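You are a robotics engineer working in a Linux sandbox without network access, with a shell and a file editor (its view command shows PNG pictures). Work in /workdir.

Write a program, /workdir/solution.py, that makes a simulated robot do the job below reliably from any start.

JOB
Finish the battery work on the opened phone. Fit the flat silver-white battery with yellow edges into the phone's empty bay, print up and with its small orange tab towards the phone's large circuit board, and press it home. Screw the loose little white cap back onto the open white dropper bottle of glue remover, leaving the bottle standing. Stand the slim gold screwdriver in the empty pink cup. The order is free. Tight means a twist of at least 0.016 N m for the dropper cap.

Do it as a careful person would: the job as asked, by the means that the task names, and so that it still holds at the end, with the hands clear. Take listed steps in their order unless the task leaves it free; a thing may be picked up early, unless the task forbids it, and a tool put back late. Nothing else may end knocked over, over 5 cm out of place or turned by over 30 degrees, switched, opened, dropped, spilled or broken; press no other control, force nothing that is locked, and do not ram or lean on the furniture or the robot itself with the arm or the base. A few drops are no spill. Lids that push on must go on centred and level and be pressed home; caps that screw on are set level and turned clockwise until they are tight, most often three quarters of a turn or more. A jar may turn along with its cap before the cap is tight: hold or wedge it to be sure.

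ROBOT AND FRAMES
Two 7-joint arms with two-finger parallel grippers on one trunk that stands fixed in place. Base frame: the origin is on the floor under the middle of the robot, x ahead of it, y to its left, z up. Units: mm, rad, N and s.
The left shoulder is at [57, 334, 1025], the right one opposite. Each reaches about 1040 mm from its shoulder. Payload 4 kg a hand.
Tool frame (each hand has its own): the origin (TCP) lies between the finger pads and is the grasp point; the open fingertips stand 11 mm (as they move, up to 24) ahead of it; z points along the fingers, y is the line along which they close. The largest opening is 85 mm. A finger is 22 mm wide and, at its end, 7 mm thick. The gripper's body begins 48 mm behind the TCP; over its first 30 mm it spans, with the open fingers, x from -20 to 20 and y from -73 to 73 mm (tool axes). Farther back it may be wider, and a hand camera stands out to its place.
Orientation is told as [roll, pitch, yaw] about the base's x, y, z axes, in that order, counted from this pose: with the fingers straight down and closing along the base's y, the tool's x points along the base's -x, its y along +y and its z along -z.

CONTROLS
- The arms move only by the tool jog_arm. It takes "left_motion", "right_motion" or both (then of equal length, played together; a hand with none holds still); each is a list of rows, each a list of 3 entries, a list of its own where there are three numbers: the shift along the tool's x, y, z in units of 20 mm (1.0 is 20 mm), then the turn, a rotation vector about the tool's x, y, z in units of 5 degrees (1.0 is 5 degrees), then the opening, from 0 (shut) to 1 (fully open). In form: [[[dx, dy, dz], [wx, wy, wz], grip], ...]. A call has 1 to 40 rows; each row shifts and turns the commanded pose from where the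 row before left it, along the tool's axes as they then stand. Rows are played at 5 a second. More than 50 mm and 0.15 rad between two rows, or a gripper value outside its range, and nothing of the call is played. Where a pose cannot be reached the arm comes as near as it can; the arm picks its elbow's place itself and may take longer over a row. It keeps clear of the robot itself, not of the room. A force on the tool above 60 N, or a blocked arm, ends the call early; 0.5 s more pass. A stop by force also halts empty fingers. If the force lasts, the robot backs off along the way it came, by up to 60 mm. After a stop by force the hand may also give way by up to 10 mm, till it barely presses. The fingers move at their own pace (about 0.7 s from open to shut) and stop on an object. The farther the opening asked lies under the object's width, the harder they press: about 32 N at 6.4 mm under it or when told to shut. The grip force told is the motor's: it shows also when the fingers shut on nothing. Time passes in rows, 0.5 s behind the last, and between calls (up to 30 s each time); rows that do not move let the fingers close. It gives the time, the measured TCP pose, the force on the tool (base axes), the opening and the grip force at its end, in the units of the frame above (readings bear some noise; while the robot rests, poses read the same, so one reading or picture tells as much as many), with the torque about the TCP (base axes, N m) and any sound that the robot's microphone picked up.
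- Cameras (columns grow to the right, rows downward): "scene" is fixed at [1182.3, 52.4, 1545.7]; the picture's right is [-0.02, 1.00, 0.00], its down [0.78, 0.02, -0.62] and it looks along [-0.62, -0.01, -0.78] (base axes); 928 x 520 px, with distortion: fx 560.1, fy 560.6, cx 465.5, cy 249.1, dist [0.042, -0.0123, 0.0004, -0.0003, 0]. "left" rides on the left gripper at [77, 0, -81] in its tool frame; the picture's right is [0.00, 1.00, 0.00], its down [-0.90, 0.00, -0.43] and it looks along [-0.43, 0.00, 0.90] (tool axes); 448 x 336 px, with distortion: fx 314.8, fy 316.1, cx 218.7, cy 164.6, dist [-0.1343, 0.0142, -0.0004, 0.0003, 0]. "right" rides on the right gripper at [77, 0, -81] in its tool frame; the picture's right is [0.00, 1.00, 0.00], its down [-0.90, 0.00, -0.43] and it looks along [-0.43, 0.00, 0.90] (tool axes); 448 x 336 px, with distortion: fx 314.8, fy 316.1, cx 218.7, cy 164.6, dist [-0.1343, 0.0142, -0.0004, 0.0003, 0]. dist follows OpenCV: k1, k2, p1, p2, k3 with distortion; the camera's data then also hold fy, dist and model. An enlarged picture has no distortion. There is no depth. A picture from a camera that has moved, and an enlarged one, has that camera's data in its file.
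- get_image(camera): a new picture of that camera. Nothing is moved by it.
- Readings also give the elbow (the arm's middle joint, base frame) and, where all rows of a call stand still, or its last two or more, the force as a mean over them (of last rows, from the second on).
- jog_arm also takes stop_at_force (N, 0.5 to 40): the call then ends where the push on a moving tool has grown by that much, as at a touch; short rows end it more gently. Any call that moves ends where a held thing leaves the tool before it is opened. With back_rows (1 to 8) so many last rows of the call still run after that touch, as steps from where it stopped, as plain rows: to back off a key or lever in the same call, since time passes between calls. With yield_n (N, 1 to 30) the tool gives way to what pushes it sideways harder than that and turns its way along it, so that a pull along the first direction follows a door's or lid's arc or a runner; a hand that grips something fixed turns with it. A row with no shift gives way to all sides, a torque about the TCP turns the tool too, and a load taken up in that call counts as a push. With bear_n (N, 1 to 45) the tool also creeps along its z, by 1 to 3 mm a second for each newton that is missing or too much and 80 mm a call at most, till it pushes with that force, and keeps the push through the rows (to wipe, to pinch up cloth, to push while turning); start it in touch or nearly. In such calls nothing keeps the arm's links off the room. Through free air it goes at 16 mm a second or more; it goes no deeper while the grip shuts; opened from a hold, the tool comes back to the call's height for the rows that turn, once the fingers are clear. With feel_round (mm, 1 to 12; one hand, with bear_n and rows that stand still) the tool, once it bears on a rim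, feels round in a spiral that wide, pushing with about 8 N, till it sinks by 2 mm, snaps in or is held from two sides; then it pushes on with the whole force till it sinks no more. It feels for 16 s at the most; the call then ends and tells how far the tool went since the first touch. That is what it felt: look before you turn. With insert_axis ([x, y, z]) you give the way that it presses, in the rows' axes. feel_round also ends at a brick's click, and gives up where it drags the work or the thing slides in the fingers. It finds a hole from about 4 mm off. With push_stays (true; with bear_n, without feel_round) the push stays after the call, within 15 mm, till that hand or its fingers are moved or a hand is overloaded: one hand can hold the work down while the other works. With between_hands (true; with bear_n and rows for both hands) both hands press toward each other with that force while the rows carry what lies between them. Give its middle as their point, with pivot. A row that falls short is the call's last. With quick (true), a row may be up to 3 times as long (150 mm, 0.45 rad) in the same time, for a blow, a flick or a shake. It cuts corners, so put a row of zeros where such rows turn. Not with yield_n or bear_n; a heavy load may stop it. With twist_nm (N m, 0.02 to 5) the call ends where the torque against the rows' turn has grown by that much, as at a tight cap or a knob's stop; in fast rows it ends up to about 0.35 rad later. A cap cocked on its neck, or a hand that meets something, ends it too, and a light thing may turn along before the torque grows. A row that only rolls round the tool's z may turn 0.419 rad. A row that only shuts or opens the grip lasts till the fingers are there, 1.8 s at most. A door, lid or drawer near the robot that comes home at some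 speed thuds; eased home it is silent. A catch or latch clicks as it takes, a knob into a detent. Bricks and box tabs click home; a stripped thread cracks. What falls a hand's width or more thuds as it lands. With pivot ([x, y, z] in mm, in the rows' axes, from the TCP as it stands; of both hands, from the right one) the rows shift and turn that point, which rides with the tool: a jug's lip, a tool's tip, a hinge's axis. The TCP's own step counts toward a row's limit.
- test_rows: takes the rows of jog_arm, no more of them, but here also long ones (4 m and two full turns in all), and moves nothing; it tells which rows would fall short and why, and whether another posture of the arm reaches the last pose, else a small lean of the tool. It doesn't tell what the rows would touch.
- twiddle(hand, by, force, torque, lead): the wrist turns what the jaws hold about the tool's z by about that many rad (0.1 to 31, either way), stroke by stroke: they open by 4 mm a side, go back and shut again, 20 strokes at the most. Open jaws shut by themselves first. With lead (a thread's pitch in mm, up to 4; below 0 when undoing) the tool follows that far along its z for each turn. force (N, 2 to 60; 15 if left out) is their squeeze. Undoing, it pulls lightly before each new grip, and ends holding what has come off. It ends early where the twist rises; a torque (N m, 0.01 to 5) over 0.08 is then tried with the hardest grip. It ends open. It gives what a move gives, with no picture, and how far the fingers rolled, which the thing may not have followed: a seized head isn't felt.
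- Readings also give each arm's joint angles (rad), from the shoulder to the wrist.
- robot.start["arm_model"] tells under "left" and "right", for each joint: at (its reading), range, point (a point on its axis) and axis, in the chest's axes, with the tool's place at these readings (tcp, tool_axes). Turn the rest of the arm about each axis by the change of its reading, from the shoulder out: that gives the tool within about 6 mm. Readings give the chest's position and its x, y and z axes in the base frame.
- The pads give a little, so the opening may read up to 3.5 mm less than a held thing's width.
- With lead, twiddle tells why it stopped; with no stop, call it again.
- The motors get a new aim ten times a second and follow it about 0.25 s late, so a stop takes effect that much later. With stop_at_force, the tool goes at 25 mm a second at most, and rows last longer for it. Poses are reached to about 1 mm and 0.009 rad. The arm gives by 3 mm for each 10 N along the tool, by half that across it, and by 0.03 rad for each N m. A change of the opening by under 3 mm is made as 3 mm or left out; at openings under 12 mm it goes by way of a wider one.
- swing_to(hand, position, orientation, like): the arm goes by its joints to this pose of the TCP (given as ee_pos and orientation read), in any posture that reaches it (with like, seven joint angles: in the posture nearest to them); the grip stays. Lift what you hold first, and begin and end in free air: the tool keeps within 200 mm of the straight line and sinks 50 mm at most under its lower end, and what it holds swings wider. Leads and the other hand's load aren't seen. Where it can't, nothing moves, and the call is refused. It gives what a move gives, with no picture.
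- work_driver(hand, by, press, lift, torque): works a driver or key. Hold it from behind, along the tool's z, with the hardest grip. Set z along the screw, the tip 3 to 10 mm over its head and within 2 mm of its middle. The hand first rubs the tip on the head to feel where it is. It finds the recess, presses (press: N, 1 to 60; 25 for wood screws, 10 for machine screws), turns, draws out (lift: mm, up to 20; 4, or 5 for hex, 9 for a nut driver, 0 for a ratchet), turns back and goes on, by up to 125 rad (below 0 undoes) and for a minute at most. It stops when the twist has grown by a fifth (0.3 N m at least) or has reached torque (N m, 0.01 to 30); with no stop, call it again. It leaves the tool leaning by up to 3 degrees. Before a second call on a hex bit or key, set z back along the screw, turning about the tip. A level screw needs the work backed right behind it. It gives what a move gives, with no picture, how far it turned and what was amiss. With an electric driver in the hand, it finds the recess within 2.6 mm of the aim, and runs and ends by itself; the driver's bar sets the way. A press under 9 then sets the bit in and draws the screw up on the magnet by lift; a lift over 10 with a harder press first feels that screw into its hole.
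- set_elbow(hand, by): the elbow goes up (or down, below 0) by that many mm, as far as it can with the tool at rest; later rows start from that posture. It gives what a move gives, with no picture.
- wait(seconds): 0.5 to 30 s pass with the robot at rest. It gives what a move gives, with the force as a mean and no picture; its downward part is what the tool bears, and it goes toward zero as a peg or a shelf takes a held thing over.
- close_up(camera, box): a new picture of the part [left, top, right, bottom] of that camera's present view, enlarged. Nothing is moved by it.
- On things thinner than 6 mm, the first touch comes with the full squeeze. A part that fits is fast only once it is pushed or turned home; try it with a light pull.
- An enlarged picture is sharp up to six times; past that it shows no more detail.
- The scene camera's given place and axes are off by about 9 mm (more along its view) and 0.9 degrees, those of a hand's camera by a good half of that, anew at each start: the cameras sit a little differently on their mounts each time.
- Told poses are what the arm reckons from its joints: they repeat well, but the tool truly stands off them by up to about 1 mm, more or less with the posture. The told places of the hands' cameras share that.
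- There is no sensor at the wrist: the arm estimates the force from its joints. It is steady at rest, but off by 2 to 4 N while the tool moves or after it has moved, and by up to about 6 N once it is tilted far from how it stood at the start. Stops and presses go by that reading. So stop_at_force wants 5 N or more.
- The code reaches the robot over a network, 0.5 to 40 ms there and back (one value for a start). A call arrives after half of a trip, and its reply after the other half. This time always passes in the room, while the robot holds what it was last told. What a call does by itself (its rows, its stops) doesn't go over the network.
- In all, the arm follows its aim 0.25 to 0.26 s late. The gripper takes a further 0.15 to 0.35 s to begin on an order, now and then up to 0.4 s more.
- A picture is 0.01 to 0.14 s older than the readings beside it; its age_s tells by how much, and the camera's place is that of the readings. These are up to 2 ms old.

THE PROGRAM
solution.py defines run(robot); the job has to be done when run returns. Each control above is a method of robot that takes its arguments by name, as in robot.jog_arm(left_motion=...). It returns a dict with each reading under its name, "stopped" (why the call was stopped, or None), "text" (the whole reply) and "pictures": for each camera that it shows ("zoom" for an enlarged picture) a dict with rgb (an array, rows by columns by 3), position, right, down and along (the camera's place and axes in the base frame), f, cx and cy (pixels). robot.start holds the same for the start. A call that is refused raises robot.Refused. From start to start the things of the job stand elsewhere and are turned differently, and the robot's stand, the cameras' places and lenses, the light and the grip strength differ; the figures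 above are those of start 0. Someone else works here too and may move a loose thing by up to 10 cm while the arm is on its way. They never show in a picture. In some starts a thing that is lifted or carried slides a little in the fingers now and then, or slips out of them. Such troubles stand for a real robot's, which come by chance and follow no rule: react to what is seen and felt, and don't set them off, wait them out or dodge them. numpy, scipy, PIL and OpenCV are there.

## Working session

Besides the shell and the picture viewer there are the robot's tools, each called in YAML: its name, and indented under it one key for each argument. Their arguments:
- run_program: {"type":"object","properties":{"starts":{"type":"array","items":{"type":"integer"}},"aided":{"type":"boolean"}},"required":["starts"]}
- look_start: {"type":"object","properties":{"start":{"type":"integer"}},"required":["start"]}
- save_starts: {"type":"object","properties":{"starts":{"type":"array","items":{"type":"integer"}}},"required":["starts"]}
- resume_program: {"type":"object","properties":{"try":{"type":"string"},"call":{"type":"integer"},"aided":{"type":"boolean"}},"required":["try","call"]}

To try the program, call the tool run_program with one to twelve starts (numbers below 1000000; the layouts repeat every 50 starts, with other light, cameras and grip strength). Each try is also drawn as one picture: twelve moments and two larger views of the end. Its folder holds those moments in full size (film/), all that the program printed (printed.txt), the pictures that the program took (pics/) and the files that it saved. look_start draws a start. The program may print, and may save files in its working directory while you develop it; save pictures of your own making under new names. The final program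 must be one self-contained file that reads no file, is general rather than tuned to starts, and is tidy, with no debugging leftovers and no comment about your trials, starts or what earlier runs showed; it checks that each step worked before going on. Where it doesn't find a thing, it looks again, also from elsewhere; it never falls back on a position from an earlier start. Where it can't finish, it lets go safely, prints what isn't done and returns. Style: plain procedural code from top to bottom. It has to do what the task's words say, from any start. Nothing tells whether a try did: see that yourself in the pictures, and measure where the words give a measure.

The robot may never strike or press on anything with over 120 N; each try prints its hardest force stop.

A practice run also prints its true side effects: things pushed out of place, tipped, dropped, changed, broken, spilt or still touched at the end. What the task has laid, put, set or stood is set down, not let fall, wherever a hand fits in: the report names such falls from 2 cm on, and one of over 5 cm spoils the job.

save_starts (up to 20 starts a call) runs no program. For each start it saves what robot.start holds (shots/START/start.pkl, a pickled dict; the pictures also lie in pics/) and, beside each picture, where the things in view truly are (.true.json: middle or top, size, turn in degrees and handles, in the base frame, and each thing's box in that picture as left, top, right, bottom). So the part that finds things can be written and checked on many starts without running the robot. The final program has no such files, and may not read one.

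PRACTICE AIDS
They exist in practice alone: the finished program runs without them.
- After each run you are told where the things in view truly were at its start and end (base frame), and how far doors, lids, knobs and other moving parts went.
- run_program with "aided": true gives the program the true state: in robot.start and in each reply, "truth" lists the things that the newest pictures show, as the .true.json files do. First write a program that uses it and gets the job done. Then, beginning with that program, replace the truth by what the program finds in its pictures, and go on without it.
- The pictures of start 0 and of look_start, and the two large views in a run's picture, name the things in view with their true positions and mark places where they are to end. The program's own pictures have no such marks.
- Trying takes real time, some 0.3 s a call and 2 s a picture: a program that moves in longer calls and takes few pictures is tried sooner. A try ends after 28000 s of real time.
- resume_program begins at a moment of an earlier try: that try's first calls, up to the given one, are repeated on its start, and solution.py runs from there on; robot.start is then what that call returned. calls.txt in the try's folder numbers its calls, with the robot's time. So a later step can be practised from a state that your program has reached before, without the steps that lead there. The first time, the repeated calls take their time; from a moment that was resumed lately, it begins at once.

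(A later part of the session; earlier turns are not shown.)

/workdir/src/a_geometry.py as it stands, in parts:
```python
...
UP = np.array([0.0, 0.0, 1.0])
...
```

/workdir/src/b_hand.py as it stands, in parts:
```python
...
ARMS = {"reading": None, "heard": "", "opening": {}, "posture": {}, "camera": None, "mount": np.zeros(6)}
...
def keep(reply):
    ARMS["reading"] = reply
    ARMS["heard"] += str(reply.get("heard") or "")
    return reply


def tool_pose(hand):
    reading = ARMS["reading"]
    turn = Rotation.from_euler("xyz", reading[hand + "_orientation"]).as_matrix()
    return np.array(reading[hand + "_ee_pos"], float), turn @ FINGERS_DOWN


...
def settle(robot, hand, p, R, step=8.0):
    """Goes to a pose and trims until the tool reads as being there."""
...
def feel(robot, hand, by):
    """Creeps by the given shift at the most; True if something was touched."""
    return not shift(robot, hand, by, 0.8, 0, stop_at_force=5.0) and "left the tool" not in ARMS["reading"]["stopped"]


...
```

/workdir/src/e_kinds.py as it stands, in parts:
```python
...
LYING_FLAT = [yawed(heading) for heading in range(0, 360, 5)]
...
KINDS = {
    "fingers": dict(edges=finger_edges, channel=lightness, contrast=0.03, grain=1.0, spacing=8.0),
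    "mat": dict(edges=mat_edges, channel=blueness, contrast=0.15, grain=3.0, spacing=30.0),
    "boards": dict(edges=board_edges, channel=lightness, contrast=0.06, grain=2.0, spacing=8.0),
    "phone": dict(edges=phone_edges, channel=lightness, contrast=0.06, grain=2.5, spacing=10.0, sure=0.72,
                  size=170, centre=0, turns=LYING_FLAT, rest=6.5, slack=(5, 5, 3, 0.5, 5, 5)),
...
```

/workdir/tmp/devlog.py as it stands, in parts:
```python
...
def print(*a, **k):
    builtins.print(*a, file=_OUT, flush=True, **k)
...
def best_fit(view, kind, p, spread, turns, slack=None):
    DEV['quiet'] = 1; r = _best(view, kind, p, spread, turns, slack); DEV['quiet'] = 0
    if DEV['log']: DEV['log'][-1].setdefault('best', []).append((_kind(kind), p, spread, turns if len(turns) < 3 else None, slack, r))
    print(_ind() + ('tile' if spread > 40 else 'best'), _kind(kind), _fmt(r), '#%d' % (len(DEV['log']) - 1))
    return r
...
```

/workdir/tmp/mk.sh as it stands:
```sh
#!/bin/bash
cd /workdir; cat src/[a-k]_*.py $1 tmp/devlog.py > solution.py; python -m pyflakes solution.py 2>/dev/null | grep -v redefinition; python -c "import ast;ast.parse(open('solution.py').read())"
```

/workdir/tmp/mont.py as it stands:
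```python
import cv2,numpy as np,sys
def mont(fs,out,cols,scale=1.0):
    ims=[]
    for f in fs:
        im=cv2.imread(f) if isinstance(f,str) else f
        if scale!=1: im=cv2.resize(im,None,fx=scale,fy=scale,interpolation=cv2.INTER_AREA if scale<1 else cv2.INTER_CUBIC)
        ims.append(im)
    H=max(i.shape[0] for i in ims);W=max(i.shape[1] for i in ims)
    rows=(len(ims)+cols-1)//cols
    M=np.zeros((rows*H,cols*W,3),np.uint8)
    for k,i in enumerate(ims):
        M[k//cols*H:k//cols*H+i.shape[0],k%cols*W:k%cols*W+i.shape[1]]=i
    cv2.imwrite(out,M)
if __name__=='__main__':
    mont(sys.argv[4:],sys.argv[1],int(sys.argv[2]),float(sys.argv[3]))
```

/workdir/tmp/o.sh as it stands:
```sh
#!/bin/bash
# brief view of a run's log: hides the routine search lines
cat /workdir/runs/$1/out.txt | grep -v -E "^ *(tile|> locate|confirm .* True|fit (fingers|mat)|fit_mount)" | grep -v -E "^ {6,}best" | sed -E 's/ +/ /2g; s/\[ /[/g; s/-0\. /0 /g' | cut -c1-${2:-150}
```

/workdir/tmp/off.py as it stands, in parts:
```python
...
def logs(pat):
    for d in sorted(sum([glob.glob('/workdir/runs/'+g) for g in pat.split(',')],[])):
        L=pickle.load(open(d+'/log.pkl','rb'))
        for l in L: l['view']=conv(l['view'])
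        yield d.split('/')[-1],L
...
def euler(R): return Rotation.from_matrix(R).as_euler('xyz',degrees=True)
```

```bash
cd /workdir; ls runs | tail -8; tmp/o.sh 022_start2 160
```

```text
019_start37
019_start5
019_start6
020_start1
021_start1
021_start2
022_start1
022_start2
TRUTH phone [901.0, -87.0, 772.0] -99.0 4 t None
TRUTH bottle [944.0, 150.0, 779.0] -49.0 0 t None
TRUTH driver [825.0, -203.0, 767.0] 0.0 90 t None
TRUTH cap [840.0, 150.0, 770.0] -90.0 0 t None
> survey t 0.0 call None
  TRUTH battery [867.0, 35.0, 765.0] -90.0 0 t 0.0
      TRUTH cup [907.0, -193.0, 793.0] -115.0 0 t 7.2
survey  -> True t 26.5
    sight -> None t 32.8
    sight -> None t 34.8
  confirm bottle -> False t 34.8
    sight -> None t 42.9
    sight -> None t 45.1
  confirm bottle -> False t 45.1
locate bottle -> True t 65.6
locate cap -> True t 73.0
locate phone -> True t 83.0
locate cup -> True t 92.5
> fit_battery t 92.5 call 73
  locate battery -> True t 111.7
  seat_offset -> ([-45.73 113.68 -6.05] [-1.03 2.94 8.76]) t 111.7
  > pick_battery t 111.7 call 87
    still_there phone -> True t 115.4
    still_there battery -> True t 117.4
    feel False went [-0.2 -0.2 -7.3] heel [861.9 34.6 763.4] F [-0.5, 0.0, 3.3]
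  pick_battery -> ([-9.77 0 14.68] E[180. -45. 0.]) t 137.4
  > lay_battery t 137.4 call 108
    TRUTH battery [867.0, 35.0, 785.0] -90.0 0 t 137.4
    TRUTH battery [894.0, -86.0, 787.0] -99.0 4 t 138.9
    fit boards 1 ([888.95 -86. 769.85] E[0.3 -3.3 -9.4] 0.88) #44
    best battery ([888.02 -86.65 788.89] E[0.1 -1.2 -9. ] 0.93) #44
      TRUTH battery [894.0, -85.0, 782.0] -99.0 6 t 142.0
    TRUTH battery [894.0, -85.0, 777.0] -99.0 7 t 148.7
    feel False went [0. 0.1 -5.8] heel [888.3 -84.4 775. ] F [0.5, 0.2, 2.8]
    TRUTH battery [892.0, -87.0, 774.0] -101.0 4 t 151.0
  lay_battery -> True t 153.1
  locate battery -> True t 177.1
  seat_offset -> ([-0.84 -1.08 -1.09] [0.46 -0.89 -1.73]) t 177.1
  > press_battery t 177.1 call 138
    feel True went [-0.1 -0.4 -4.9] heel [887.3 -86.1 776.2] F [-0.3, -0.3, 1.3]
    TRUTH phone [899.0, -89.0, 772.0] -100.0 4 t 186.4
    HEARD snap 191.4
  press_battery -> True t 191.4
  TRUTH phone [894.0, -86.0, 772.0] -98.0 3 t 191.4
  TRUTH battery [887.0, -85.0, 773.0] -99.0 3 t 191.4
fit_battery  -> True t 195.6
> close_bottle t 201.1 call 148
  locate bottle -> True t 207.8
  locate cap -> True t 213.2
  > pick_cap t 213.2 call 160
    still_there cap -> True t 215.3
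    feel False went [0.3 0.1 -3.7] heel [840.4 150. 759.7] F [-1.9, -0.4, 3.2]
  pick_cap -> ([-12.19 0 26.07] 45.00) t 229.7
  > set_cap_on t 229.7 call 173
    TRUTH cap [840.0, 149.0, 783.0] -90.0 0 t 229.7
      TRUTH cap [912.0, 143.0, 816.0] -62.0 0 t 230.8
    sight -> None t 233.1
    still_there bottle -> True t 233.1
    TRUTH cap [944.0, 149.0, 816.0] -63.0 0 t 233.1
      TRUTH cap [944.0, 149.0, 813.0] -63.0 0 t 237.3
    feel True went [0.8 0.2 -2.3] heel [945.6 148.7 802. ] F [1.0, -0.3, 0.9]
  set_cap_on -> True t 244.6
  > screw_stroke t 244.6 call 186
    TRUTH cap [944.0, 148.0, 810.0] -113.0 1 t 245.7
  screw_stroke -> [945.8 149. 801.67] t 251.8
  > screw_cap t 251.8 call 190
    > screw_stroke t 263.5 call 200
    screw_stroke -> [945.01 148.56 801.1 ] t 270.9
    > screw_stroke t 282.4 call 214
    screw_stroke -> [945.13 147.99 800.8 ] t 289.8
    > screw_stroke t 301.5 call 228
    screw_stroke -> [945.39 147.89 800.99] t 309.1
    > screw_stroke t 320.6 call 242
      TRUTH bottle [944.0, 147.0, 780.0] -58.0 0 t 325.2
    screw_stroke -> [944.57 147.59 800.96] t 328.7
    > screw_stroke t 340.4 call 256
    screw_stroke -> [943.33 146.81 800.91] t 348.4
    TRUTH cap [943.0, 145.0, 809.0] -5.0 1 t 358.0
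    > screw_stroke t 359.9 call 270
      TRUTH bottle [943.0, 144.0, 779.0] -60.0 0 t 364.8
    screw_stroke -> [943.18 144.34 800.9 ] t 368.4
    > screw_stroke t 380.1 call 284
      TRUTH bottle [941.0, 142.0, 779.0] -90.0 0 t 381.8
      TRUTH cap [941.0, 142.0, 809.0] -105.0 1 t 381.8
      TRUTH cap [943.0, 144.0, 809.0] -105.0 1 t 384.9
    screw_stroke -> [943.24 143.39 799.91] t 388.5
    > screw_stroke t 400.2 call 298
      TRUTH cap [940.0, 141.0, 809.0] -149.0 1 t 401.9
      TRUTH cap [942.0, 143.0, 809.0] -149.0 2 t 405.0
    screw_stroke -> [942.07 142.6 801.57] t 408.9
    > screw_stroke t 420.5 call 312
      TRUTH cap [940.0, 141.0, 809.0] -146.0 1 t 420.5
      TRUTH bottle [939.0, 139.0, 779.0] 179.0 0 t 422.2
      TRUTH cap [938.0, 139.0, 809.0] 164.0 1 t 422.2
      TRUTH cap [941.0, 141.0, 809.0] 163.0 1 t 425.4
    screw_stroke -> [941.2 140.09 801.48] t 429.1
  screw_cap -> True t 429.1
    best bottle ([939.59 140.16 759.19] E[0.1 0 0 ] 0.49) #71
    fit cap 1 ([939.57 140.07 797.56] E[0.2 0 0 ] 0.79) #71
  cap_height -> 38.37 t 438.6
close_bottle  -> True t 438.6
> put_driver_away t 454.6 call 322
  locate cup -> True t 463.1
  locate driver -> True t 470.5
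  > pick_driver t 477.3 call 336
    still_there driver -> True t 480.7
    still_there cup -> True t 480.7
    feel True went [1.4 -0.3 -6.2] heel [824.8 -260.7 765.5] F [-0.7, -0.5, 2.7]
  pick_driver -> ([47.01 0. 21.97] E[-94.1 -77.1 -85.5]) t 494.5
  > stand_driver t 494.5 call 349
    TRUTH driver [825.0, -203.0, 834.0] -1.0 92 t 494.5
    TRUTH driver [929.0, -191.0, 882.0] 113.0 28 t 496.6
    sight -> None t 501.2
    still_there cup -> True t 501.2
    TRUTH driver [918.0, -192.0, 819.0] 113.0 27 t 502.5
    TRUTH driver [917.0, -191.0, 813.0] 112.0 31 t 505.2
  stand_driver -> True t 509.6
    best cup ([907.5 -193.81 762.2 ] E[-0.1 -0.1 0. ] 0.92) #82
    best driver ([920.11 -193.16 806.81] E[178.7 -33.3 -170. ] 0.91) #82
  driver_in_cup -> True t 521.6
put_driver_away  -> True t 521.6
END 528.7 calls 365 pics 83 real 847
   phone [894.0, -86.0, 772.0] -98.0 3
   bottle [940.0, 140.0, 779.0] 179.0 0
   driver [917.0, -191.0, 813.0] 112.0 31
   cap [940.0, 140.0, 809.0] 164.0 0
   battery [887.0, -85.0, 773.0] -99.0 3
   cup [907.0, -193.0, 793.0] -115.0 0
```

```bash
cd /workdir; cat tmp/off.py tmp/show2.py; tmp/o.sh 022_start1 160 | head -150
```

```text
import pickle,sys,glob,time
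sys.path.insert(0,'/workdir/tmp')
from mont import mont
for f in sorted(glob.glob('/workdir/src/[a-g]_*.py')): exec(open(f).read())
np.set_printoptions(precision=2, suppress=True, linewidth=200)
def conv(v):
    v=dict(v,rgb=v['rgb'].astype(np.float32),free=v['free'].astype(np.float32))
    if 'lens' not in v:
        K=np.array([[v['focal'][0],0,v['middle'][0]],[0,v['focal'][1],v['middle'][1]],[0,0,1]])
        v['lens']=K; v['rgb']=cv2.undistort(v['rgb'],K,v['dist']); v['free']=cv2.undistort(v['free'],K,v['dist'])
    return v
def logs(pat):
    for d in sorted(sum([glob.glob('/workdir/runs/'+g) for g in pat.split(',')],[])):
        L=pickle.load(open(d+'/log.pkl','rb'))
        for l in L: l['view']=conv(l['view'])
        yield d.split('/')[-1],L
def V(L,tag): return [l['view'] for l in L if l['tag']==tag]
def draw(view,kind,p,R,scale=1):
    im=cv2.resize(view['rgb'][...,::-1].astype(np.uint8),None,fx=scale,fy=scale,interpolation=cv2.INTER_CUBIC)
    e=edges_of(kind,view,p,R,kind['spacing']/1.5); u,n=edges_in_picture(view,e,p,R)
    for a,b,s in zip((u+0.5)*scale-0.5,n,e[:,9]):
        cv2.line(im,tuple((a*16).astype(int)),tuple(((a+b*3)*16).astype(int)),(0,0,255) if s else (0,200,0),1,cv2.LINE_AA,4)
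    return im
def euler(R): return Rotation.from_matrix(R).as_euler('xyz',degrees=True)
import pickle,sys,cv2,glob,numpy as np
sys.path.insert(0,'/workdir/tmp')
from mont import mont
ims=[]
for d in sorted(sum([glob.glob('/workdir/runs/'+g) for g in sys.argv[1].split(',')],[])):
    L=pickle.load(open(d+'/log.pkl','rb'))
    tags=sys.argv[2].split(',')
    a=[]
    for i,l in enumerate(L):
        if any(t in l['tag'] for t in tags) or tags==['all']:
            im=l['view']['rgb'][...,::-1].copy()
            for c in cv2.findContours(1-l['view']['free'],cv2.RETR_LIST,cv2.CHAIN_APPROX_SIMPLE)[0]: cv2.polylines(im,[c],True,(0,255,0),1)
            cv2.putText(im,d.split('start')[-1]+' #%d '%i+l['tag'][-34:],(3,14),0,0.5,(0,0,255),1)
            a.append(im)
    if len(sys.argv)>5: a=eval('a['+sys.argv[5]+']')
    ims+=a
mont(ims,'/workdir/tmp/m1.png',int(sys.argv[3]),float(sys.argv[4]))
print(len(ims))
TRUTH phone [851.0, -37.0, 772.0] -99.0 4 t None
TRUTH bottle [864.0, 225.0, 779.0] 62.0 0 t None
TRUTH driver [775.0, -153.0, 767.0] 0.0 90 t None
TRUTH cup [825.0, -160.0, 793.0] -90.0 0 t None
TRUTH cap [790.0, 200.0, 770.0] -90.0 0 t None
> survey t 0.0 call None
  TRUTH battery [817.0, 85.0, 765.0] -90.0 0 t 0.0
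survey  -> True t 26.3
    sight -> None t 32.6
    sight -> None t 34.7
  confirm bottle -> False t 34.7
    sight -> None t 42.4
    sight -> None t 44.5
  confirm bottle -> False t 44.5
locate bottle -> True t 58.0
    sight -> None t 61.6
    sight -> None t 63.7
  confirm cap -> False t 63.7
locate cap -> True t 69.4
locate phone -> True t 79.4
locate cup -> True t 88.8
> fit_battery t 88.8 call 73
  locate battery -> True t 108.1
  seat_offset -> ([-46.31 113.73 -5.92] [-1.06 2.9 8.77]) t 108.1
  > pick_battery t 108.1 call 87
    still_there phone -> True t 111.1
    still_there battery -> True t 113.2
    feel False went [0.1 -0.3 -6.5] heel [811.9 84.5 762.6] F [-1.4, 0.8, 3.2]
  pick_battery -> ([-10.89 0 15.22] E[180. -36. 0.]) t 128.9
  > lay_battery t 128.9 call 103
    TRUTH battery [817.0, 76.0, 765.0] -92.0 0 t 128.9
    STOPPED: stopped in row 4 (left hand): the held thing left the tool; the commanded pose is now the measured o 130.0
    MOVE FAILED left ([810.7 84.5 805.87] E[180. -33.9 -0.2]) at ([810.4 85.1 805.6] E[180. -33.9 -0.2]) [0.6 1.07 0.45 1.12 -0.3 0.46 -0.24]
  lay_battery -> False t 130.0
  locate battery -> True t 140.7
  seat_offset -> ([-43.79 104.62 -6.3 ] [-1.79 3.05 6.23]) t 140.7
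  > pick_battery t 140.7 call 112
    still_there phone -> True t 143.5
    still_there battery -> True t 145.6
    feel False went [-0.2 -0.3 -6.2] heel [811.9 76.2 762.5] F [-2.4, 2.0, 3.1]
  pick_battery -> ([-9.99 0 15.18] E[180. -36. 0.]) t 166.3
  > lay_battery t 166.3 call 133
    TRUTH battery [818.0, 76.0, 785.0] -92.0 0 t 166.3
    TRUTH battery [838.0, -15.0, 777.0] -98.0 4 t 167.8
    STOPPED: stopped in row 10 (left hand): the held thing left the tool; the commanded pose is now the measured 170.2
    MOVE FAILED left ([833.99 -33.97 805.45] E[-179.5 -39.8 -9.3]) at ([832.7 -30.4 805.8] E[-179.5 -39.5 -8.8]) [0.66 1.19 0.39 0.89 -0.12 0.46 -0.39]
  lay_battery -> False t 170.2
      sight -> None t 181.4
      sight -> None t 183.6
    confirm battery -> False t 183.6
      sight -> None t 188.7
      sight -> None t 190.8
    confirm battery -> False t 190.8
      sight -> None t 202.1
      sight -> None t 204.2
    confirm battery -> False t 204.2
        MOVE FAILED left ([697.33 -102.39 927.54] E[180. -62. -4.4]) at ([682.4 -46.9 935.2] E[-179.9 -62. -1.2]) [0.89 0.8 0.13 1.62 -1.36 -0.64 0.78]
      travel left -> False t 216.9
    face [854.68 -118.68 766.31] -> False t 216.9
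  locate battery -> False t 221.9
fit_battery  -> False t 221.9
The battery is not home in the phone.
> close_bottle t 234.2 call 177
  locate bottle -> True t 240.7
  locate cap -> True t 246.2
  > pick_cap t 246.2 call 189
    still_there cap -> True t 248.5
    feel True went [-0.1 0.1 -3.3] heel [789.3 199.9 759.8] F [-1.9, 0.5, -0.7]
  pick_cap -> ([-11.9 0 26.57] 40.00) t 264.7
  > set_cap_on t 264.7 call 203
    TRUTH cap [790.0, 200.0, 783.0] -90.0 0 t 264.7
      TRUTH cap [833.0, 215.0, 817.0] -62.0 1 t 265.8
    still_there bottle -> True t 267.8
    TRUTH cap [865.0, 225.0, 817.0] -62.0 0 t 267.8
      TRUTH cap [865.0, 225.0, 813.0] -62.0 1 t 269.9
    feel False went [0.1 -0.7 -2.6] heel [863.5 224.6 802.1] F [-0.3, 2.2, 2.1]
  set_cap_on -> False t 279.0
  TRUTH bottle [864.0, 224.0, 829.0] 63.0 1 t 279.0
  TRUTH cap [864.0, 224.0, 861.0] -62.0 1 t 279.0
  TRUTH bottle [860.0, 179.0, 772.0] -8.0 90 t 280.8
  TRUTH cap [855.0, 147.0, 772.0] -8.0 90 t 280.8
      sight -> None t 292.6
      sight -> None t 294.7
    confirm bottle -> False t 294.7
      sight -> None t 310.1
      sight -> None t 312.2
    confirm bottle -> False t 312.2
      sight -> None t 316.0
      sight -> None t 318.1
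    confirm bottle -> False t 318.1
      sight -> None t 322.3
      sight -> None t 324.8
    confirm bottle -> False t 324.8
      sight -> None t 355.6
      sight -> None t 357.7
    confirm bottle -> False t 357.7
        MOVE FAILED left ([809.58 -71.88 870.32] E[180. -62. -0.7]) at ([783.9 -51.2 867.8] E[-179.8 -62. 0. ]) [1.15 1.24 0.97 1.31 -0.09 0.07 -0.99]
      travel left -> False t 390.3
    face [905.95 -76.64 794.03] -> False t 390.3
      sight -> None t 392.5
      sight -> None t 394.6
    confirm bottle -> False t 394.6
      sight -> None t 400.0
      sight -> None t 402.2
    confirm bottle -> False t 402.2
        MOVE FAILED left ([813.08 -156.78 859.4 ] E[180. -62. -5.5]) at ([799.5 -117.9 857.3] E[-179.8 -61.8 -16.5]) [0.97 1.17 0.66 1.24 -0.11 -0.13 -0.59]
      travel left -> False t 406.4
    face [908.71 -169.6 783.11] -> False t 406.4
        MOVE FAILED left ([709.11 -153.96 859.4 ] E[180. -62. -9.1]) at ([799.5 -117.9 857.3] E[-179.8 -61.8 -16.5]) [0.97 1.17 0.66 1.24 -0.11 -0.13 -0.59]
      travel left -> False t 408.8
    face [803.76 -172.72 783.11] -> False t 408.8
  locate bottle -> False t 408.8
close_bottle  -> False t 408.8
The cap is not tight on the bottle.
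> put_driver_away t 415.7 call 333
  locate cup -> True t 423.6
  locate driver -> True t 430.8
  > pick_driver t 437.5 call 347
    still_there driver -> True t 440.8
    still_there cup -> True t 440.8
    feel True went [1.2 -0.3 -3.2] heel [773.4 -210.8 767.9] F [1.2, -0.1, 0.9]
    TRUTH driver [778.0, -153.0, 767.0] 6.0 90 t 447.2
  pick_driver -> None t 449.2
  locate cup -> True t 461.9
  locate driver -> True t 470.0
  > pick_driver t 474.9 call 373
    still_there driver -> True t 478.2
    still_there cup -> True t 478.2
    feel True went [1.3 0.8 -1.9] heel [782.9 -208.5 769.3] F [0.3, 0.4, 0.2]
    TRUTH driver [778.0, -153.0, 770.0] 19.0 95 t 485.2
  pick_driver -> None t 487.2
  TRUTH driver [778.0, -152.0, 767.0] 8.0 90 t 487.2
  STOPPED: stopped in row 3 (right hand): the held thing left the tool; the commanded pose is now the measured 488.1
  locate cup -> True t 499.0
  locate driver -> True t 506.4
  > pick_driver t 511.3 call 400
    still_there driver -> True t 514.5
    still_there cup -> True t 514.5
    feel True went [1.3 0.9 -1. ] heel [784.3 -208.1 770.4] F [0.9, 0.4, 1.3]
    TRUTH driver [779.0, -152.0, 770.0] 25.0 94 t 525.4
  pick_driver -> None t 527.7
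  TRUTH driver [777.0, -152.0, 767.0] 11.0 90 t 527.7
  STOPPED: stopped in row 3 (right hand): the held thing left the tool; the commanded pose is now the measured 528.6
  locate cup -> True t 539.3
  locate driver -> True t 546.7
  > pick_driver t 551.5 call 431
    still_there driver -> True t 554.8
    still_there cup -> True t 554.8
    feel True went [0.6 0.9 -0.1] heel [785. -207.1 771.3] F [0.3, -1.0, 1.3]
  pick_driver -> None t 561.7
```

```bash
cd /workdir; ls runs/022_start2; cat runs/022_start2/printed.txt | head -30; ls shots | wc -l; ls runs | tr '\n' ' '; python tmp/show2.py 022_start2 lay_battery,pick_battery,set_cap_on,stand_driver,cap_height,pick_driver 4 1.0
```

```text
calls.txt
film
film.png
log.pkl
out.txt
pics
printed.txt
solution.py
40
003_start1 004_start1 005_start1 006_start1 007_start1 008_start1 009_start1 010_start1 011_start1 012_start1 012_start2 013_start1 014_start1 014_start2 014_start3 014_start4 015_start1 015_start4 015_start5 015_start6 015_start7 015_start8 016_start4 016_start6 016_start8 017_start3 017_start4 018_start0 018_start2 019_start13 019_start16 019_start24 019_start3 019_start35 019_start37 019_start5 019_start6 020_start1 021_start1 021_start2 022_start1 022_start2 10
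```

View /workdir/tmp/m1.png

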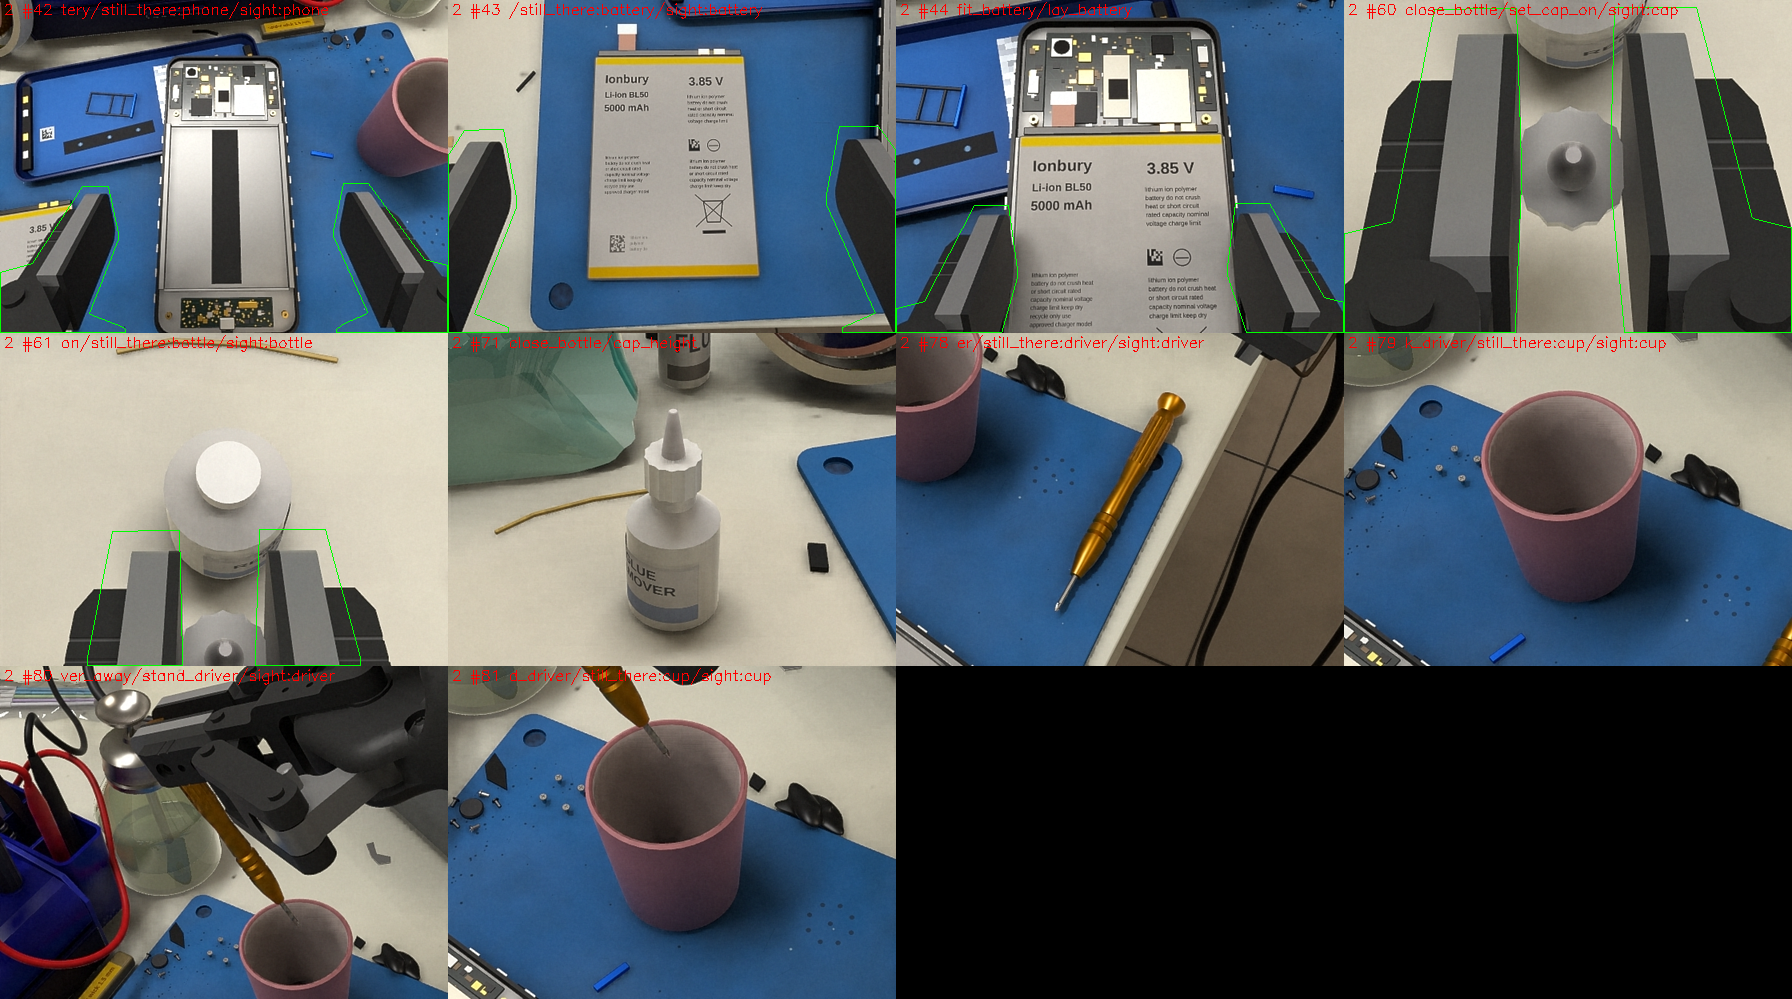

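```bash
cd /workdir; cat > tmp/c1.py <<'E'
from off import *
# boards-only phone fit against the full model on logged close views
B=dict(KINDS['phone'],edges=board_edges,grain=2.0,spacing=8.0)
for name,L in logs('019_*,02*'):
    for i,l in enumerate(L):
        for b in l.get('best',[]):
            if b[0]=='phone':
                n,p,spread,turns,slack,r=b
                t=time.time()
                q,Q,s=best_fit(l['view'],B,p,spread,turns or LYING_FLAT)
                tr=np.array(l['seen']['phone']['centre'])
                print(name,i,int(spread),'full',r[0]-tr,euler(r[1]),'%.2f'%r[2],'| boards',q-tr,euler(Q),'%.2f %.1fs'%(s,time.time()-t))
E
cd tmp; python c1.py 2>&1 | sed -E 's/ +/ /g' | tail -40
```

```text
022_start1 27 126 full [ 4.77 344.16 -6.54] [0.16 0.4 5.21] 0.49 | boards [ 6.9 344.75 -10.98] [-0.13 -1.17 5.07] 0.69 0.4s
022_start1 28 126 full [-9.64 -0.75 -8.51] [ 0.16 -4.54 -8.6 ] 0.89 | boards [-10.08 0.51 -6.63] [-0.05 -3.56 -8.89] 0.81 0.4s
022_start1 29 30 full [-11.74 1.88 -3.49] [ 0.14 -2.98 -9.2 ] 0.94 | boards [-11.71 1.91 -3.64] [ 0.37 -3.22 -9.16] 0.89 0.2s
022_start1 30 30 full [-12.14 0.99 -3.76] [ 0.07 -3.37 -9.17] 0.94 | boards [-12.08 1.17 -3.98] [ 0.23 -3.6 -9.08] 0.88 0.1s
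022_start1 42 5 full [-12.41 2.77 -3.19] [ 0.25 -3.34 -8.95] 0.80 | boards [-12.26 3.19 -3.22] [ 0.04 -3.1 -8.58] 0.62 0.0s
022_start1 47 5 full [-12.29 2.56 -2.97] [ 0.42 -3.83 -8.96] 0.80 | boards [-12.09 2.87 -2.95] [ 0.16 -3.44 -8.71] 0.66 0.0s
022_start2 27 126 full [ 4.84 343.82 -6.75] [0.26 0.37 5.61] 0.49 | boards [ 6.91 345.05 -10.81] [-0.05 -0.74 4.9 ] 0.67 0.4s
022_start2 28 126 full [-9.18 -1.09 -9.41] [ 0.33 -5.02 -8.42] 0.88 | boards [-9.54 -0.21 -8.25] [-0.1 -4.57 -8.57] 0.81 0.4s
022_start2 29 30 full [-11.48 2.06 -3.51] [ 0.2 -3.21 -9.15] 0.94 | boards [-11.47 2.09 -3.63] [ 0.29 -3.45 -9.13] 0.89 0.1s
022_start2 30 30 full [-11.19 0.87 -5.08] [ 0.38 -3.92 -8.84] 0.92 | boards [-11.19 1.22 -5.06] [ 0.08 -3.96 -8.88] 0.86 0.1s
022_start2 42 5 full [-11.98 1.19 -2.1 ] [ 0.28 -3.3 -9.26] 0.91 | boards [-11.82 1.18 -1.71] [ 0.38 -2.81 -9.31] 0.84 0.0s
```

```bash
cd /workdir; sed -n '136,150p;172,192p' runs/022_start2/calls.txt | cut -c1-150; cat runs/022_start2/printed.txt | head; ls tmp/*.py | tr '\n' ' '
```

```text
136 175.0 s close_up
137 177.1 s jog_arm
138 177.1 s close_up
139 180.2 s jog_arm
140 181.9 s jog_arm
141 182.8 s jog_arm
142 186.4 s jog_arm
143 188.9 s jog_arm
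144 191.4 s jog_arm
145 193.1 s jog_arm
146 195.6 s jog_arm
147 200.2 s jog_arm
148 201.1 s swing_to
149 204.5 s jog_arm
150 204.5 s close_up
172 227.8 s jog_arm
173 229.7 s jog_arm
174 230.8 s jog_arm
175 233.1 s jog_arm
176 233.1 s close_up
177 233.2 s close_up
178 235.2 s jog_arm
179 236.3 s jog_arm
180 237.3 s jog_arm
181 238.2 s jog_arm
182 239.1 s jog_arm
183 240.0 s jog_arm
184 240.9 s jog_arm
185 242.0 s jog_arm
186 244.6 s jog_arm
187 245.7 s jog_arm
188 248.8 s jog_arm
189 249.9 s jog_arm
190 251.8 s jog_arm
191 254.7 s jog_arm
192 254.7 s close_up
tmp/base.py tmp/c1.py tmp/cal.py tmp/capl.py tmp/collect.py tmp/devlog.py tmp/e1.py tmp/e10.py tmp/e11.py tmp/e12.py tmp/e13.py tmp/e14.py tmp/e15.py tmp/e2.py tmp/e3.py tmp/e4.py tmp/e5.py tmp/e6.py tmp/e7.py tmp/e8.py tmp/e9.py tmp/ed.py tmp/m3.py tmp/m4.py tmp/meas.py tmp/meas2.py tmp/mont.py tmp/off.py tmp/quiet.py tmp/show.py tmp/show2.py tmp/t1.py tmp/t2.py tmp/t3.py tmp/t_lay.py tmp/t_loc.py tmp/t_mat.py tmp/vis.py 
```

```bash
cd /workdir; cat > tmp/e16.py <<'E'

def run(robot):
    keep(robot.start); ARMS["opening"]["left"]=0.0
    p,R=tool_pose("left")
    def T(tag):
        r=robot.get_image(camera="left")
        print(tag, tool_pose("left")[0]-p, ARMS["reading"]["left_ft_force"], [(t['name'][-6:],t['centre'],t['tilt']) for t in r['truth'] if t['name'] in ('dropper cap','glue remover bottle') and t['centre'][0]<1000])
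        return [t for t in r['truth'] if t['name']=='glue remover bottle'][0]['centre'][2]
    z=T('start')
    for d in (7,5.5,4.5,3.5,2.5,1.5):
        settle(robot,"left",p+[0,d,0],R)
        feel(robot,"left",-14*UP)
        T('down %s'%d)
        settle(robot,"left",p+[0,d,2],R)
        if T('up')>z+1.5: break
E
tmp/mk.sh tmp/e16.py
```

```text
(no output)
```

resume_program:
  try: "022_start2"
  call: 185
  aided: true

```text
start 2: the program ran to its end; ended at 268 s after 29 calls; force stops 0; side effects: remover dropper/cap is still touched; picture: runs/023_start2/film.png
truly, at the start (base frame, mm): opened phone middle [901.0, -87.0, 772.0], turned -99.0 degrees; glue remover bottle middle [944.0, 150.0, 779.0], turned -49.0 degrees; precision screwdriver middle [825.0, -203.0, 767.0], turned 0.0 degrees; cup top [907.0, -193.0, 767.0], turned -115.0 degrees; near clamp screw middle [836.0, 243.0, 772.0], turned to -0.0 degrees (shut -3240.0, open 3240.0); dropper cap middle [840.0, 150.0, 770.0], turned -90.0 degrees
truly, at the end (base frame, mm): opened phone middle [894.0, -86.0, 772.0], turned -98.0 degrees; glue remover bottle middle [945.0, 154.0, 784.0], turned -48.0 degrees; precision screwdriver middle [825.0, -203.0, 767.0], turned 0.0 degrees; cup top [907.0, -193.0, 767.0], turned -115.0 degrees; dropper cap middle [945.0, 154.0, 816.0], turned -62.0 degrees; wire offcut middle [981.0, 158.0, 761.0], turned -90.0 degrees; foam scrap middle [947.0, 98.0, 761.0], turned -90.0 degrees; dropper cap middle [1045.0, 113.0, 811.0], turned -90.0 degrees; far holder jaw middle [953.0, 258.0, 776.0], slid to 0.0 (shut -18.0, open 18.0); near holder jaw middle [884.0, 249.0, 776.0], slid to 0.0 (shut -18.0, open 18.0); flux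 bottle middle [1045.0, 113.0, 780.0], turned -90.0 degrees; board holder middle [918.0, 265.0, 770.0], turned -83.0 degrees; far clamp screw middle [1002.0, 265.0, 772.0], turned to 0.0 degrees (shut -3240.0, open 3240.0); double-sided tape roll middle [1039.0, 56.0, 803.0], turned -114.0 degrees; near clamp screw middle [836.0, 243.0, 772.0], turned to -0.0 degrees (shut -3240.0, open 3240.0); amber tape roll middle [1047.0, 57.0, 801.0], turned -124.0 degrees
truly, parts that move: near clamp screw turns from -3240 (shut) to 3240 (open) degrees: -0 at the start, -0 to -0 on the way, -0 at the end; near holder jaw slides from -18 (shut) to 18 (open) mm: 0 at the start, 0 to 0 on the way, 0 at the end; far holder jaw slides from -18 (shut) to 18 (open) mm: 0 at the start, 0 to 0 on the way, 0 at the end; air flow dial turns from 0 (shut) to 240 (open) degrees: 120 at the start, 120 to 120 on the way, 120 at the end; warm preset key slides from 0 (shut) to 2 (open) mm: -0 at the start, -0 to -0 on the way, -0 at the end; station power switch turns from -12 (shut) to 12 (open) degrees: 12 at the start, 12 to 12 on the way, 12 at the end; far clamp screw turns from -3240 (shut) to 3240 (open) degrees: 0 at the start, 0 to 0 on the way, 0 at the end; pump dish slides from 0 (shut) to 7 (open) mm: -0 at the start, -0 to -0 on the way, -0 at the end
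```

```bash
cd /workdir; cat runs/023_start2/out.txt | cut -c1-200
```

```text
TRUTH phone [894.0, -86.0, 772.0] -98.0 3 t None
TRUTH bottle [945.0, 149.0, 781.0] -49.0 0 t None
TRUTH driver [825.0, -203.0, 767.0] 0.0 90 t None
TRUTH cap [945.0, 149.0, 813.0] -63.0 0 t None
start [0. 0. 0.] [0.5, 0.5, -0.1] [('bottle', [945.0, 149.0, 781.0], 0), ('er cap', [945.0, 149.0, 813.0], 0)]
  TRUTH bottle [944.0, 156.0, 781.0] -49.0 0 t 242.0
  TRUTH cap [944.0, 156.0, 813.0] -63.0 0 t 242.0
feel True went [ 0.6 -0.2 -2. ] heel [945.5 155.4 802.3] F [0.1, -1.1, -0.3]
down 7 [ 0.5  6.7 -2. ] [0.1, -1.1, -0.3] [('bottle', [945.0, 156.0, 779.0], 0), ('er cap', [945.0, 156.0, 811.0], 0)]
  TRUTH bottle [945.0, 156.0, 784.0] -48.0 0 t 250.4
  TRUTH cap [944.0, 156.0, 816.0] -63.0 0 t 250.4
up [0.9 7.3 1.1] [1.5, 0.5, -1.4] [('bottle', [946.0, 157.0, 782.0], 0), ('er cap', [945.0, 157.0, 814.0], 0)]
  TRUTH bottle [944.0, 154.0, 782.0] -48.0 0 t 252.3
  TRUTH cap [944.0, 154.0, 814.0] -63.0 0 t 252.3
TRUTH bottle [944.0, 155.0, 779.0] -48.0 0 t 258.9
TRUTH cap [945.0, 155.0, 811.0] -62.0 0 t 258.9
feel True went [ 0.2  0.  -2.9] heel [944.9 154.9 801.9] F [0.5, -0.8, 0.6]
down 5.5 [ 0.1  6.2 -2.3] [0.5, -0.8, 0.6] [('bottle', [944.0, 155.0, 779.0], 0), ('er cap', [945.0, 155.0, 811.0], 0)]
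  TRUTH bottle [945.0, 154.0, 783.0] -48.0 0 t 261.1
  TRUTH cap [945.0, 154.0, 815.0] -62.0 0 t 261.1
up [0.  5.1 2.9] [0.0, -0.7, -1.1] [('bottle', [945.0, 154.0, 784.0], 0), ('er cap', [945.0, 154.0, 816.0], 0)]
END 267.7 calls 29 pics 0 real 52
   phone [894.0, -86.0, 772.0] -98.0 3
   bottle [945.0, 154.0, 784.0] -48.0 0
   driver [825.0, -203.0, 767.0] 0.0 90
   cap [945.0, 154.0, 816.0] -62.0 0
```

```bash
cd /workdir; sed -i 's/p+\[0,d,2\]/p+[0,d,0]/; s/-14\*UP/-18*UP/' tmp/e16.py; tmp/mk.sh tmp/e16.py
```

```text
(no output)
```

resume_program:
  try: "022_start2"
  call: 178
  aided: true

```text
start 2: the program ran to its end; ended at 318 s after 85 calls; force stops 0; side effects: remover dropper/cap is still touched; picture: runs/024_start2/film.png
truly, at the start (base frame, mm): opened phone middle [901.0, -87.0, 772.0], turned -99.0 degrees; glue remover bottle middle [944.0, 150.0, 779.0], turned -49.0 degrees; precision screwdriver middle [825.0, -203.0, 767.0], turned 0.0 degrees; cup top [907.0, -193.0, 767.0], turned -115.0 degrees; near clamp screw middle [836.0, 243.0, 772.0], turned to -0.0 degrees (shut -3240.0, open 3240.0); dropper cap middle [840.0, 150.0, 770.0], turned -90.0 degrees
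truly, at the end (base frame, mm): opened phone middle [894.0, -86.0, 772.0], turned -98.0 degrees; glue remover bottle middle [944.0, 151.0, 784.0], turned -49.0 degrees; precision screwdriver middle [825.0, -203.0, 767.0], turned 0.0 degrees; cup top [907.0, -193.0, 767.0], turned -115.0 degrees; dropper cap middle [944.0, 152.0, 816.0], turned -62.0 degrees; wire offcut middle [981.0, 158.0, 761.0], turned -90.0 degrees; foam scrap middle [947.0, 98.0, 761.0], turned -90.0 degrees; dropper cap middle [1045.0, 113.0, 811.0], turned -90.0 degrees; far holder jaw middle [953.0, 258.0, 776.0], slid to 0.0 (shut -18.0, open 18.0); near holder jaw middle [884.0, 249.0, 776.0], slid to 0.0 (shut -18.0, open 18.0); flux bottle middle [1045.0, 113.0, 780.0], turned -90.0 degrees; board holder middle [918.0, 265.0, 770.0], turned -83.0 degrees; double-sided tape roll middle [1039.0, 56.0, 803.0], turned -114.0 degrees; far clamp screw middle [1002.0, 265.0, 772.0], turned to 0.0 degrees (shut -3240.0, open 3240.0); amber tape roll middle [1047.0, 57.0, 801.0], turned -124.0 degrees; near clamp screw middle [836.0, 243.0, 772.0], turned to -0.0 degrees (shut -3240.0, open 3240.0)
truly, parts that move: near clamp screw turns from -3240 (shut) to 3240 (open) degrees: -0 at the start, -0 to -0 on the way, -0 at the end; near holder jaw slides from -18 (shut) to 18 (open) mm: 0 at the start, 0 to 0 on the way, 0 at the end; far holder jaw slides from -18 (shut) to 18 (open) mm: 0 at the start, 0 to 0 on the way, 0 at the end; air flow dial turns from 0 (shut) to 240 (open) degrees: 120 at the start, 120 to 120 on the way, 120 at the end; warm preset key slides from 0 (shut) to 2 (open) mm: -0 at the start, -0 to -0 on the way, -0 at the end; station power switch turns from -12 (shut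) to 12 (open) degrees: 12 at the start, 12 to 12 on the way, 12 at the end; far clamp screw turns from -3240 (shut) to 3240 (open) degrees: 0 at the start, 0 to 0 on the way, 0 at the end; pump dish slides from 0 (shut) to 7 (open) mm: -0 at the start, -0 to -0 on the way, -0 at the end
```

```bash
cd /workdir; cat runs/024_start2/out.txt | grep -v TRUTH | cut -c1-200
```

```text
start [0. 0. 0.] [0.7, 0.0, 1.0] [('bottle', [944.0, 150.0, 779.0], 0), ('er cap', [944.0, 149.0, 816.0], 0)]
feel True went [ 0.7 -0.3 -7.3] heel [944.9 155.1 800. ] F [0.0, 0.5, 1.2]
down 7 [ 0.3  6.2 -7.4] [0.0, 0.5, 1.2] [('bottle', [944.0, 150.0, 779.0], 0), ('er cap', [944.0, 156.0, 809.0], 1)]
up [-0.6  7.   0. ] [0.0, 0.9, -0.6] [('bottle', [944.0, 150.0, 779.0], 0), ('er cap', [944.0, 156.0, 816.0], 1)]
feel True went [ 0.4 -0.6 -7.1] heel [944.8 154.3 800. ] F [1.9, 0.3, 0.2]
down 5.5 [ 0.2  5.4 -7.4] [1.9, 0.3, 0.2] [('bottle', [944.0, 150.0, 779.0], 0), ('er cap', [944.0, 155.0, 809.0], 1)]
up [-0.2  4.8  0.8] [0.3, 1.4, -0.8] [('bottle', [944.0, 150.0, 779.0], 0), ('er cap', [944.0, 154.0, 817.0], 1)]
feel True went [ 0.  -0.4 -7.4] heel [944.7 153.1 799.9] F [0.3, 0.1, 1.5]
down 4.5 [ 0.1  4.2 -7.5] [0.3, 0.1, 1.5] [('bottle', [945.0, 149.0, 779.0], 0), ('er cap', [944.0, 154.0, 809.0], 1)]
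up [ 0.8  5.  -0.5] [0.9, -0.4, -0.6] [('bottle', [945.0, 149.0, 779.0], 0), ('er cap', [945.0, 154.0, 816.0], 1)]
feel True went [-0.5 -0.8 -7.5] heel [944.6 152.  799.9] F [0.3, -1.2, 0.7]
down 3.5 [ 0.   3.1 -7.5] [0.3, -1.2, 0.7] [('bottle', [945.0, 149.0, 779.0], 0), ('er cap', [944.0, 153.0, 809.0], 1)]
up [-0.1  3.6 -0.1] [0.6, -2.2, 0.0] [('bottle', [945.0, 149.0, 779.0], 0), ('er cap', [944.0, 153.0, 816.0], 1)]
feel True went [-0.6 -0.7 -5.5] heel [944.4 150.9 802. ] F [0.4, 0.0, 0.9]
down 2.5 [-0.1  2.  -5.4] [0.4, 0.0, 0.9] [('bottle', [944.0, 151.0, 779.0], 0), ('er cap', [944.0, 152.0, 811.0], 1)]
up [-0.3  2.3 -0.2] [0.5, -0.4, -0.2] [('bottle', [944.0, 151.0, 784.0], 1), ('er cap', [944.0, 152.0, 816.0], 1)]
END 317.7 calls 85 pics 0 real 159
   phone [894.0, -86.0, 772.0] -98.0 3
   bottle [944.0, 151.0, 784.0] -49.0 1
   driver [825.0, -203.0, 767.0] 0.0 90
   cap [944.0, 152.0, 816.0] -62.0 1
```

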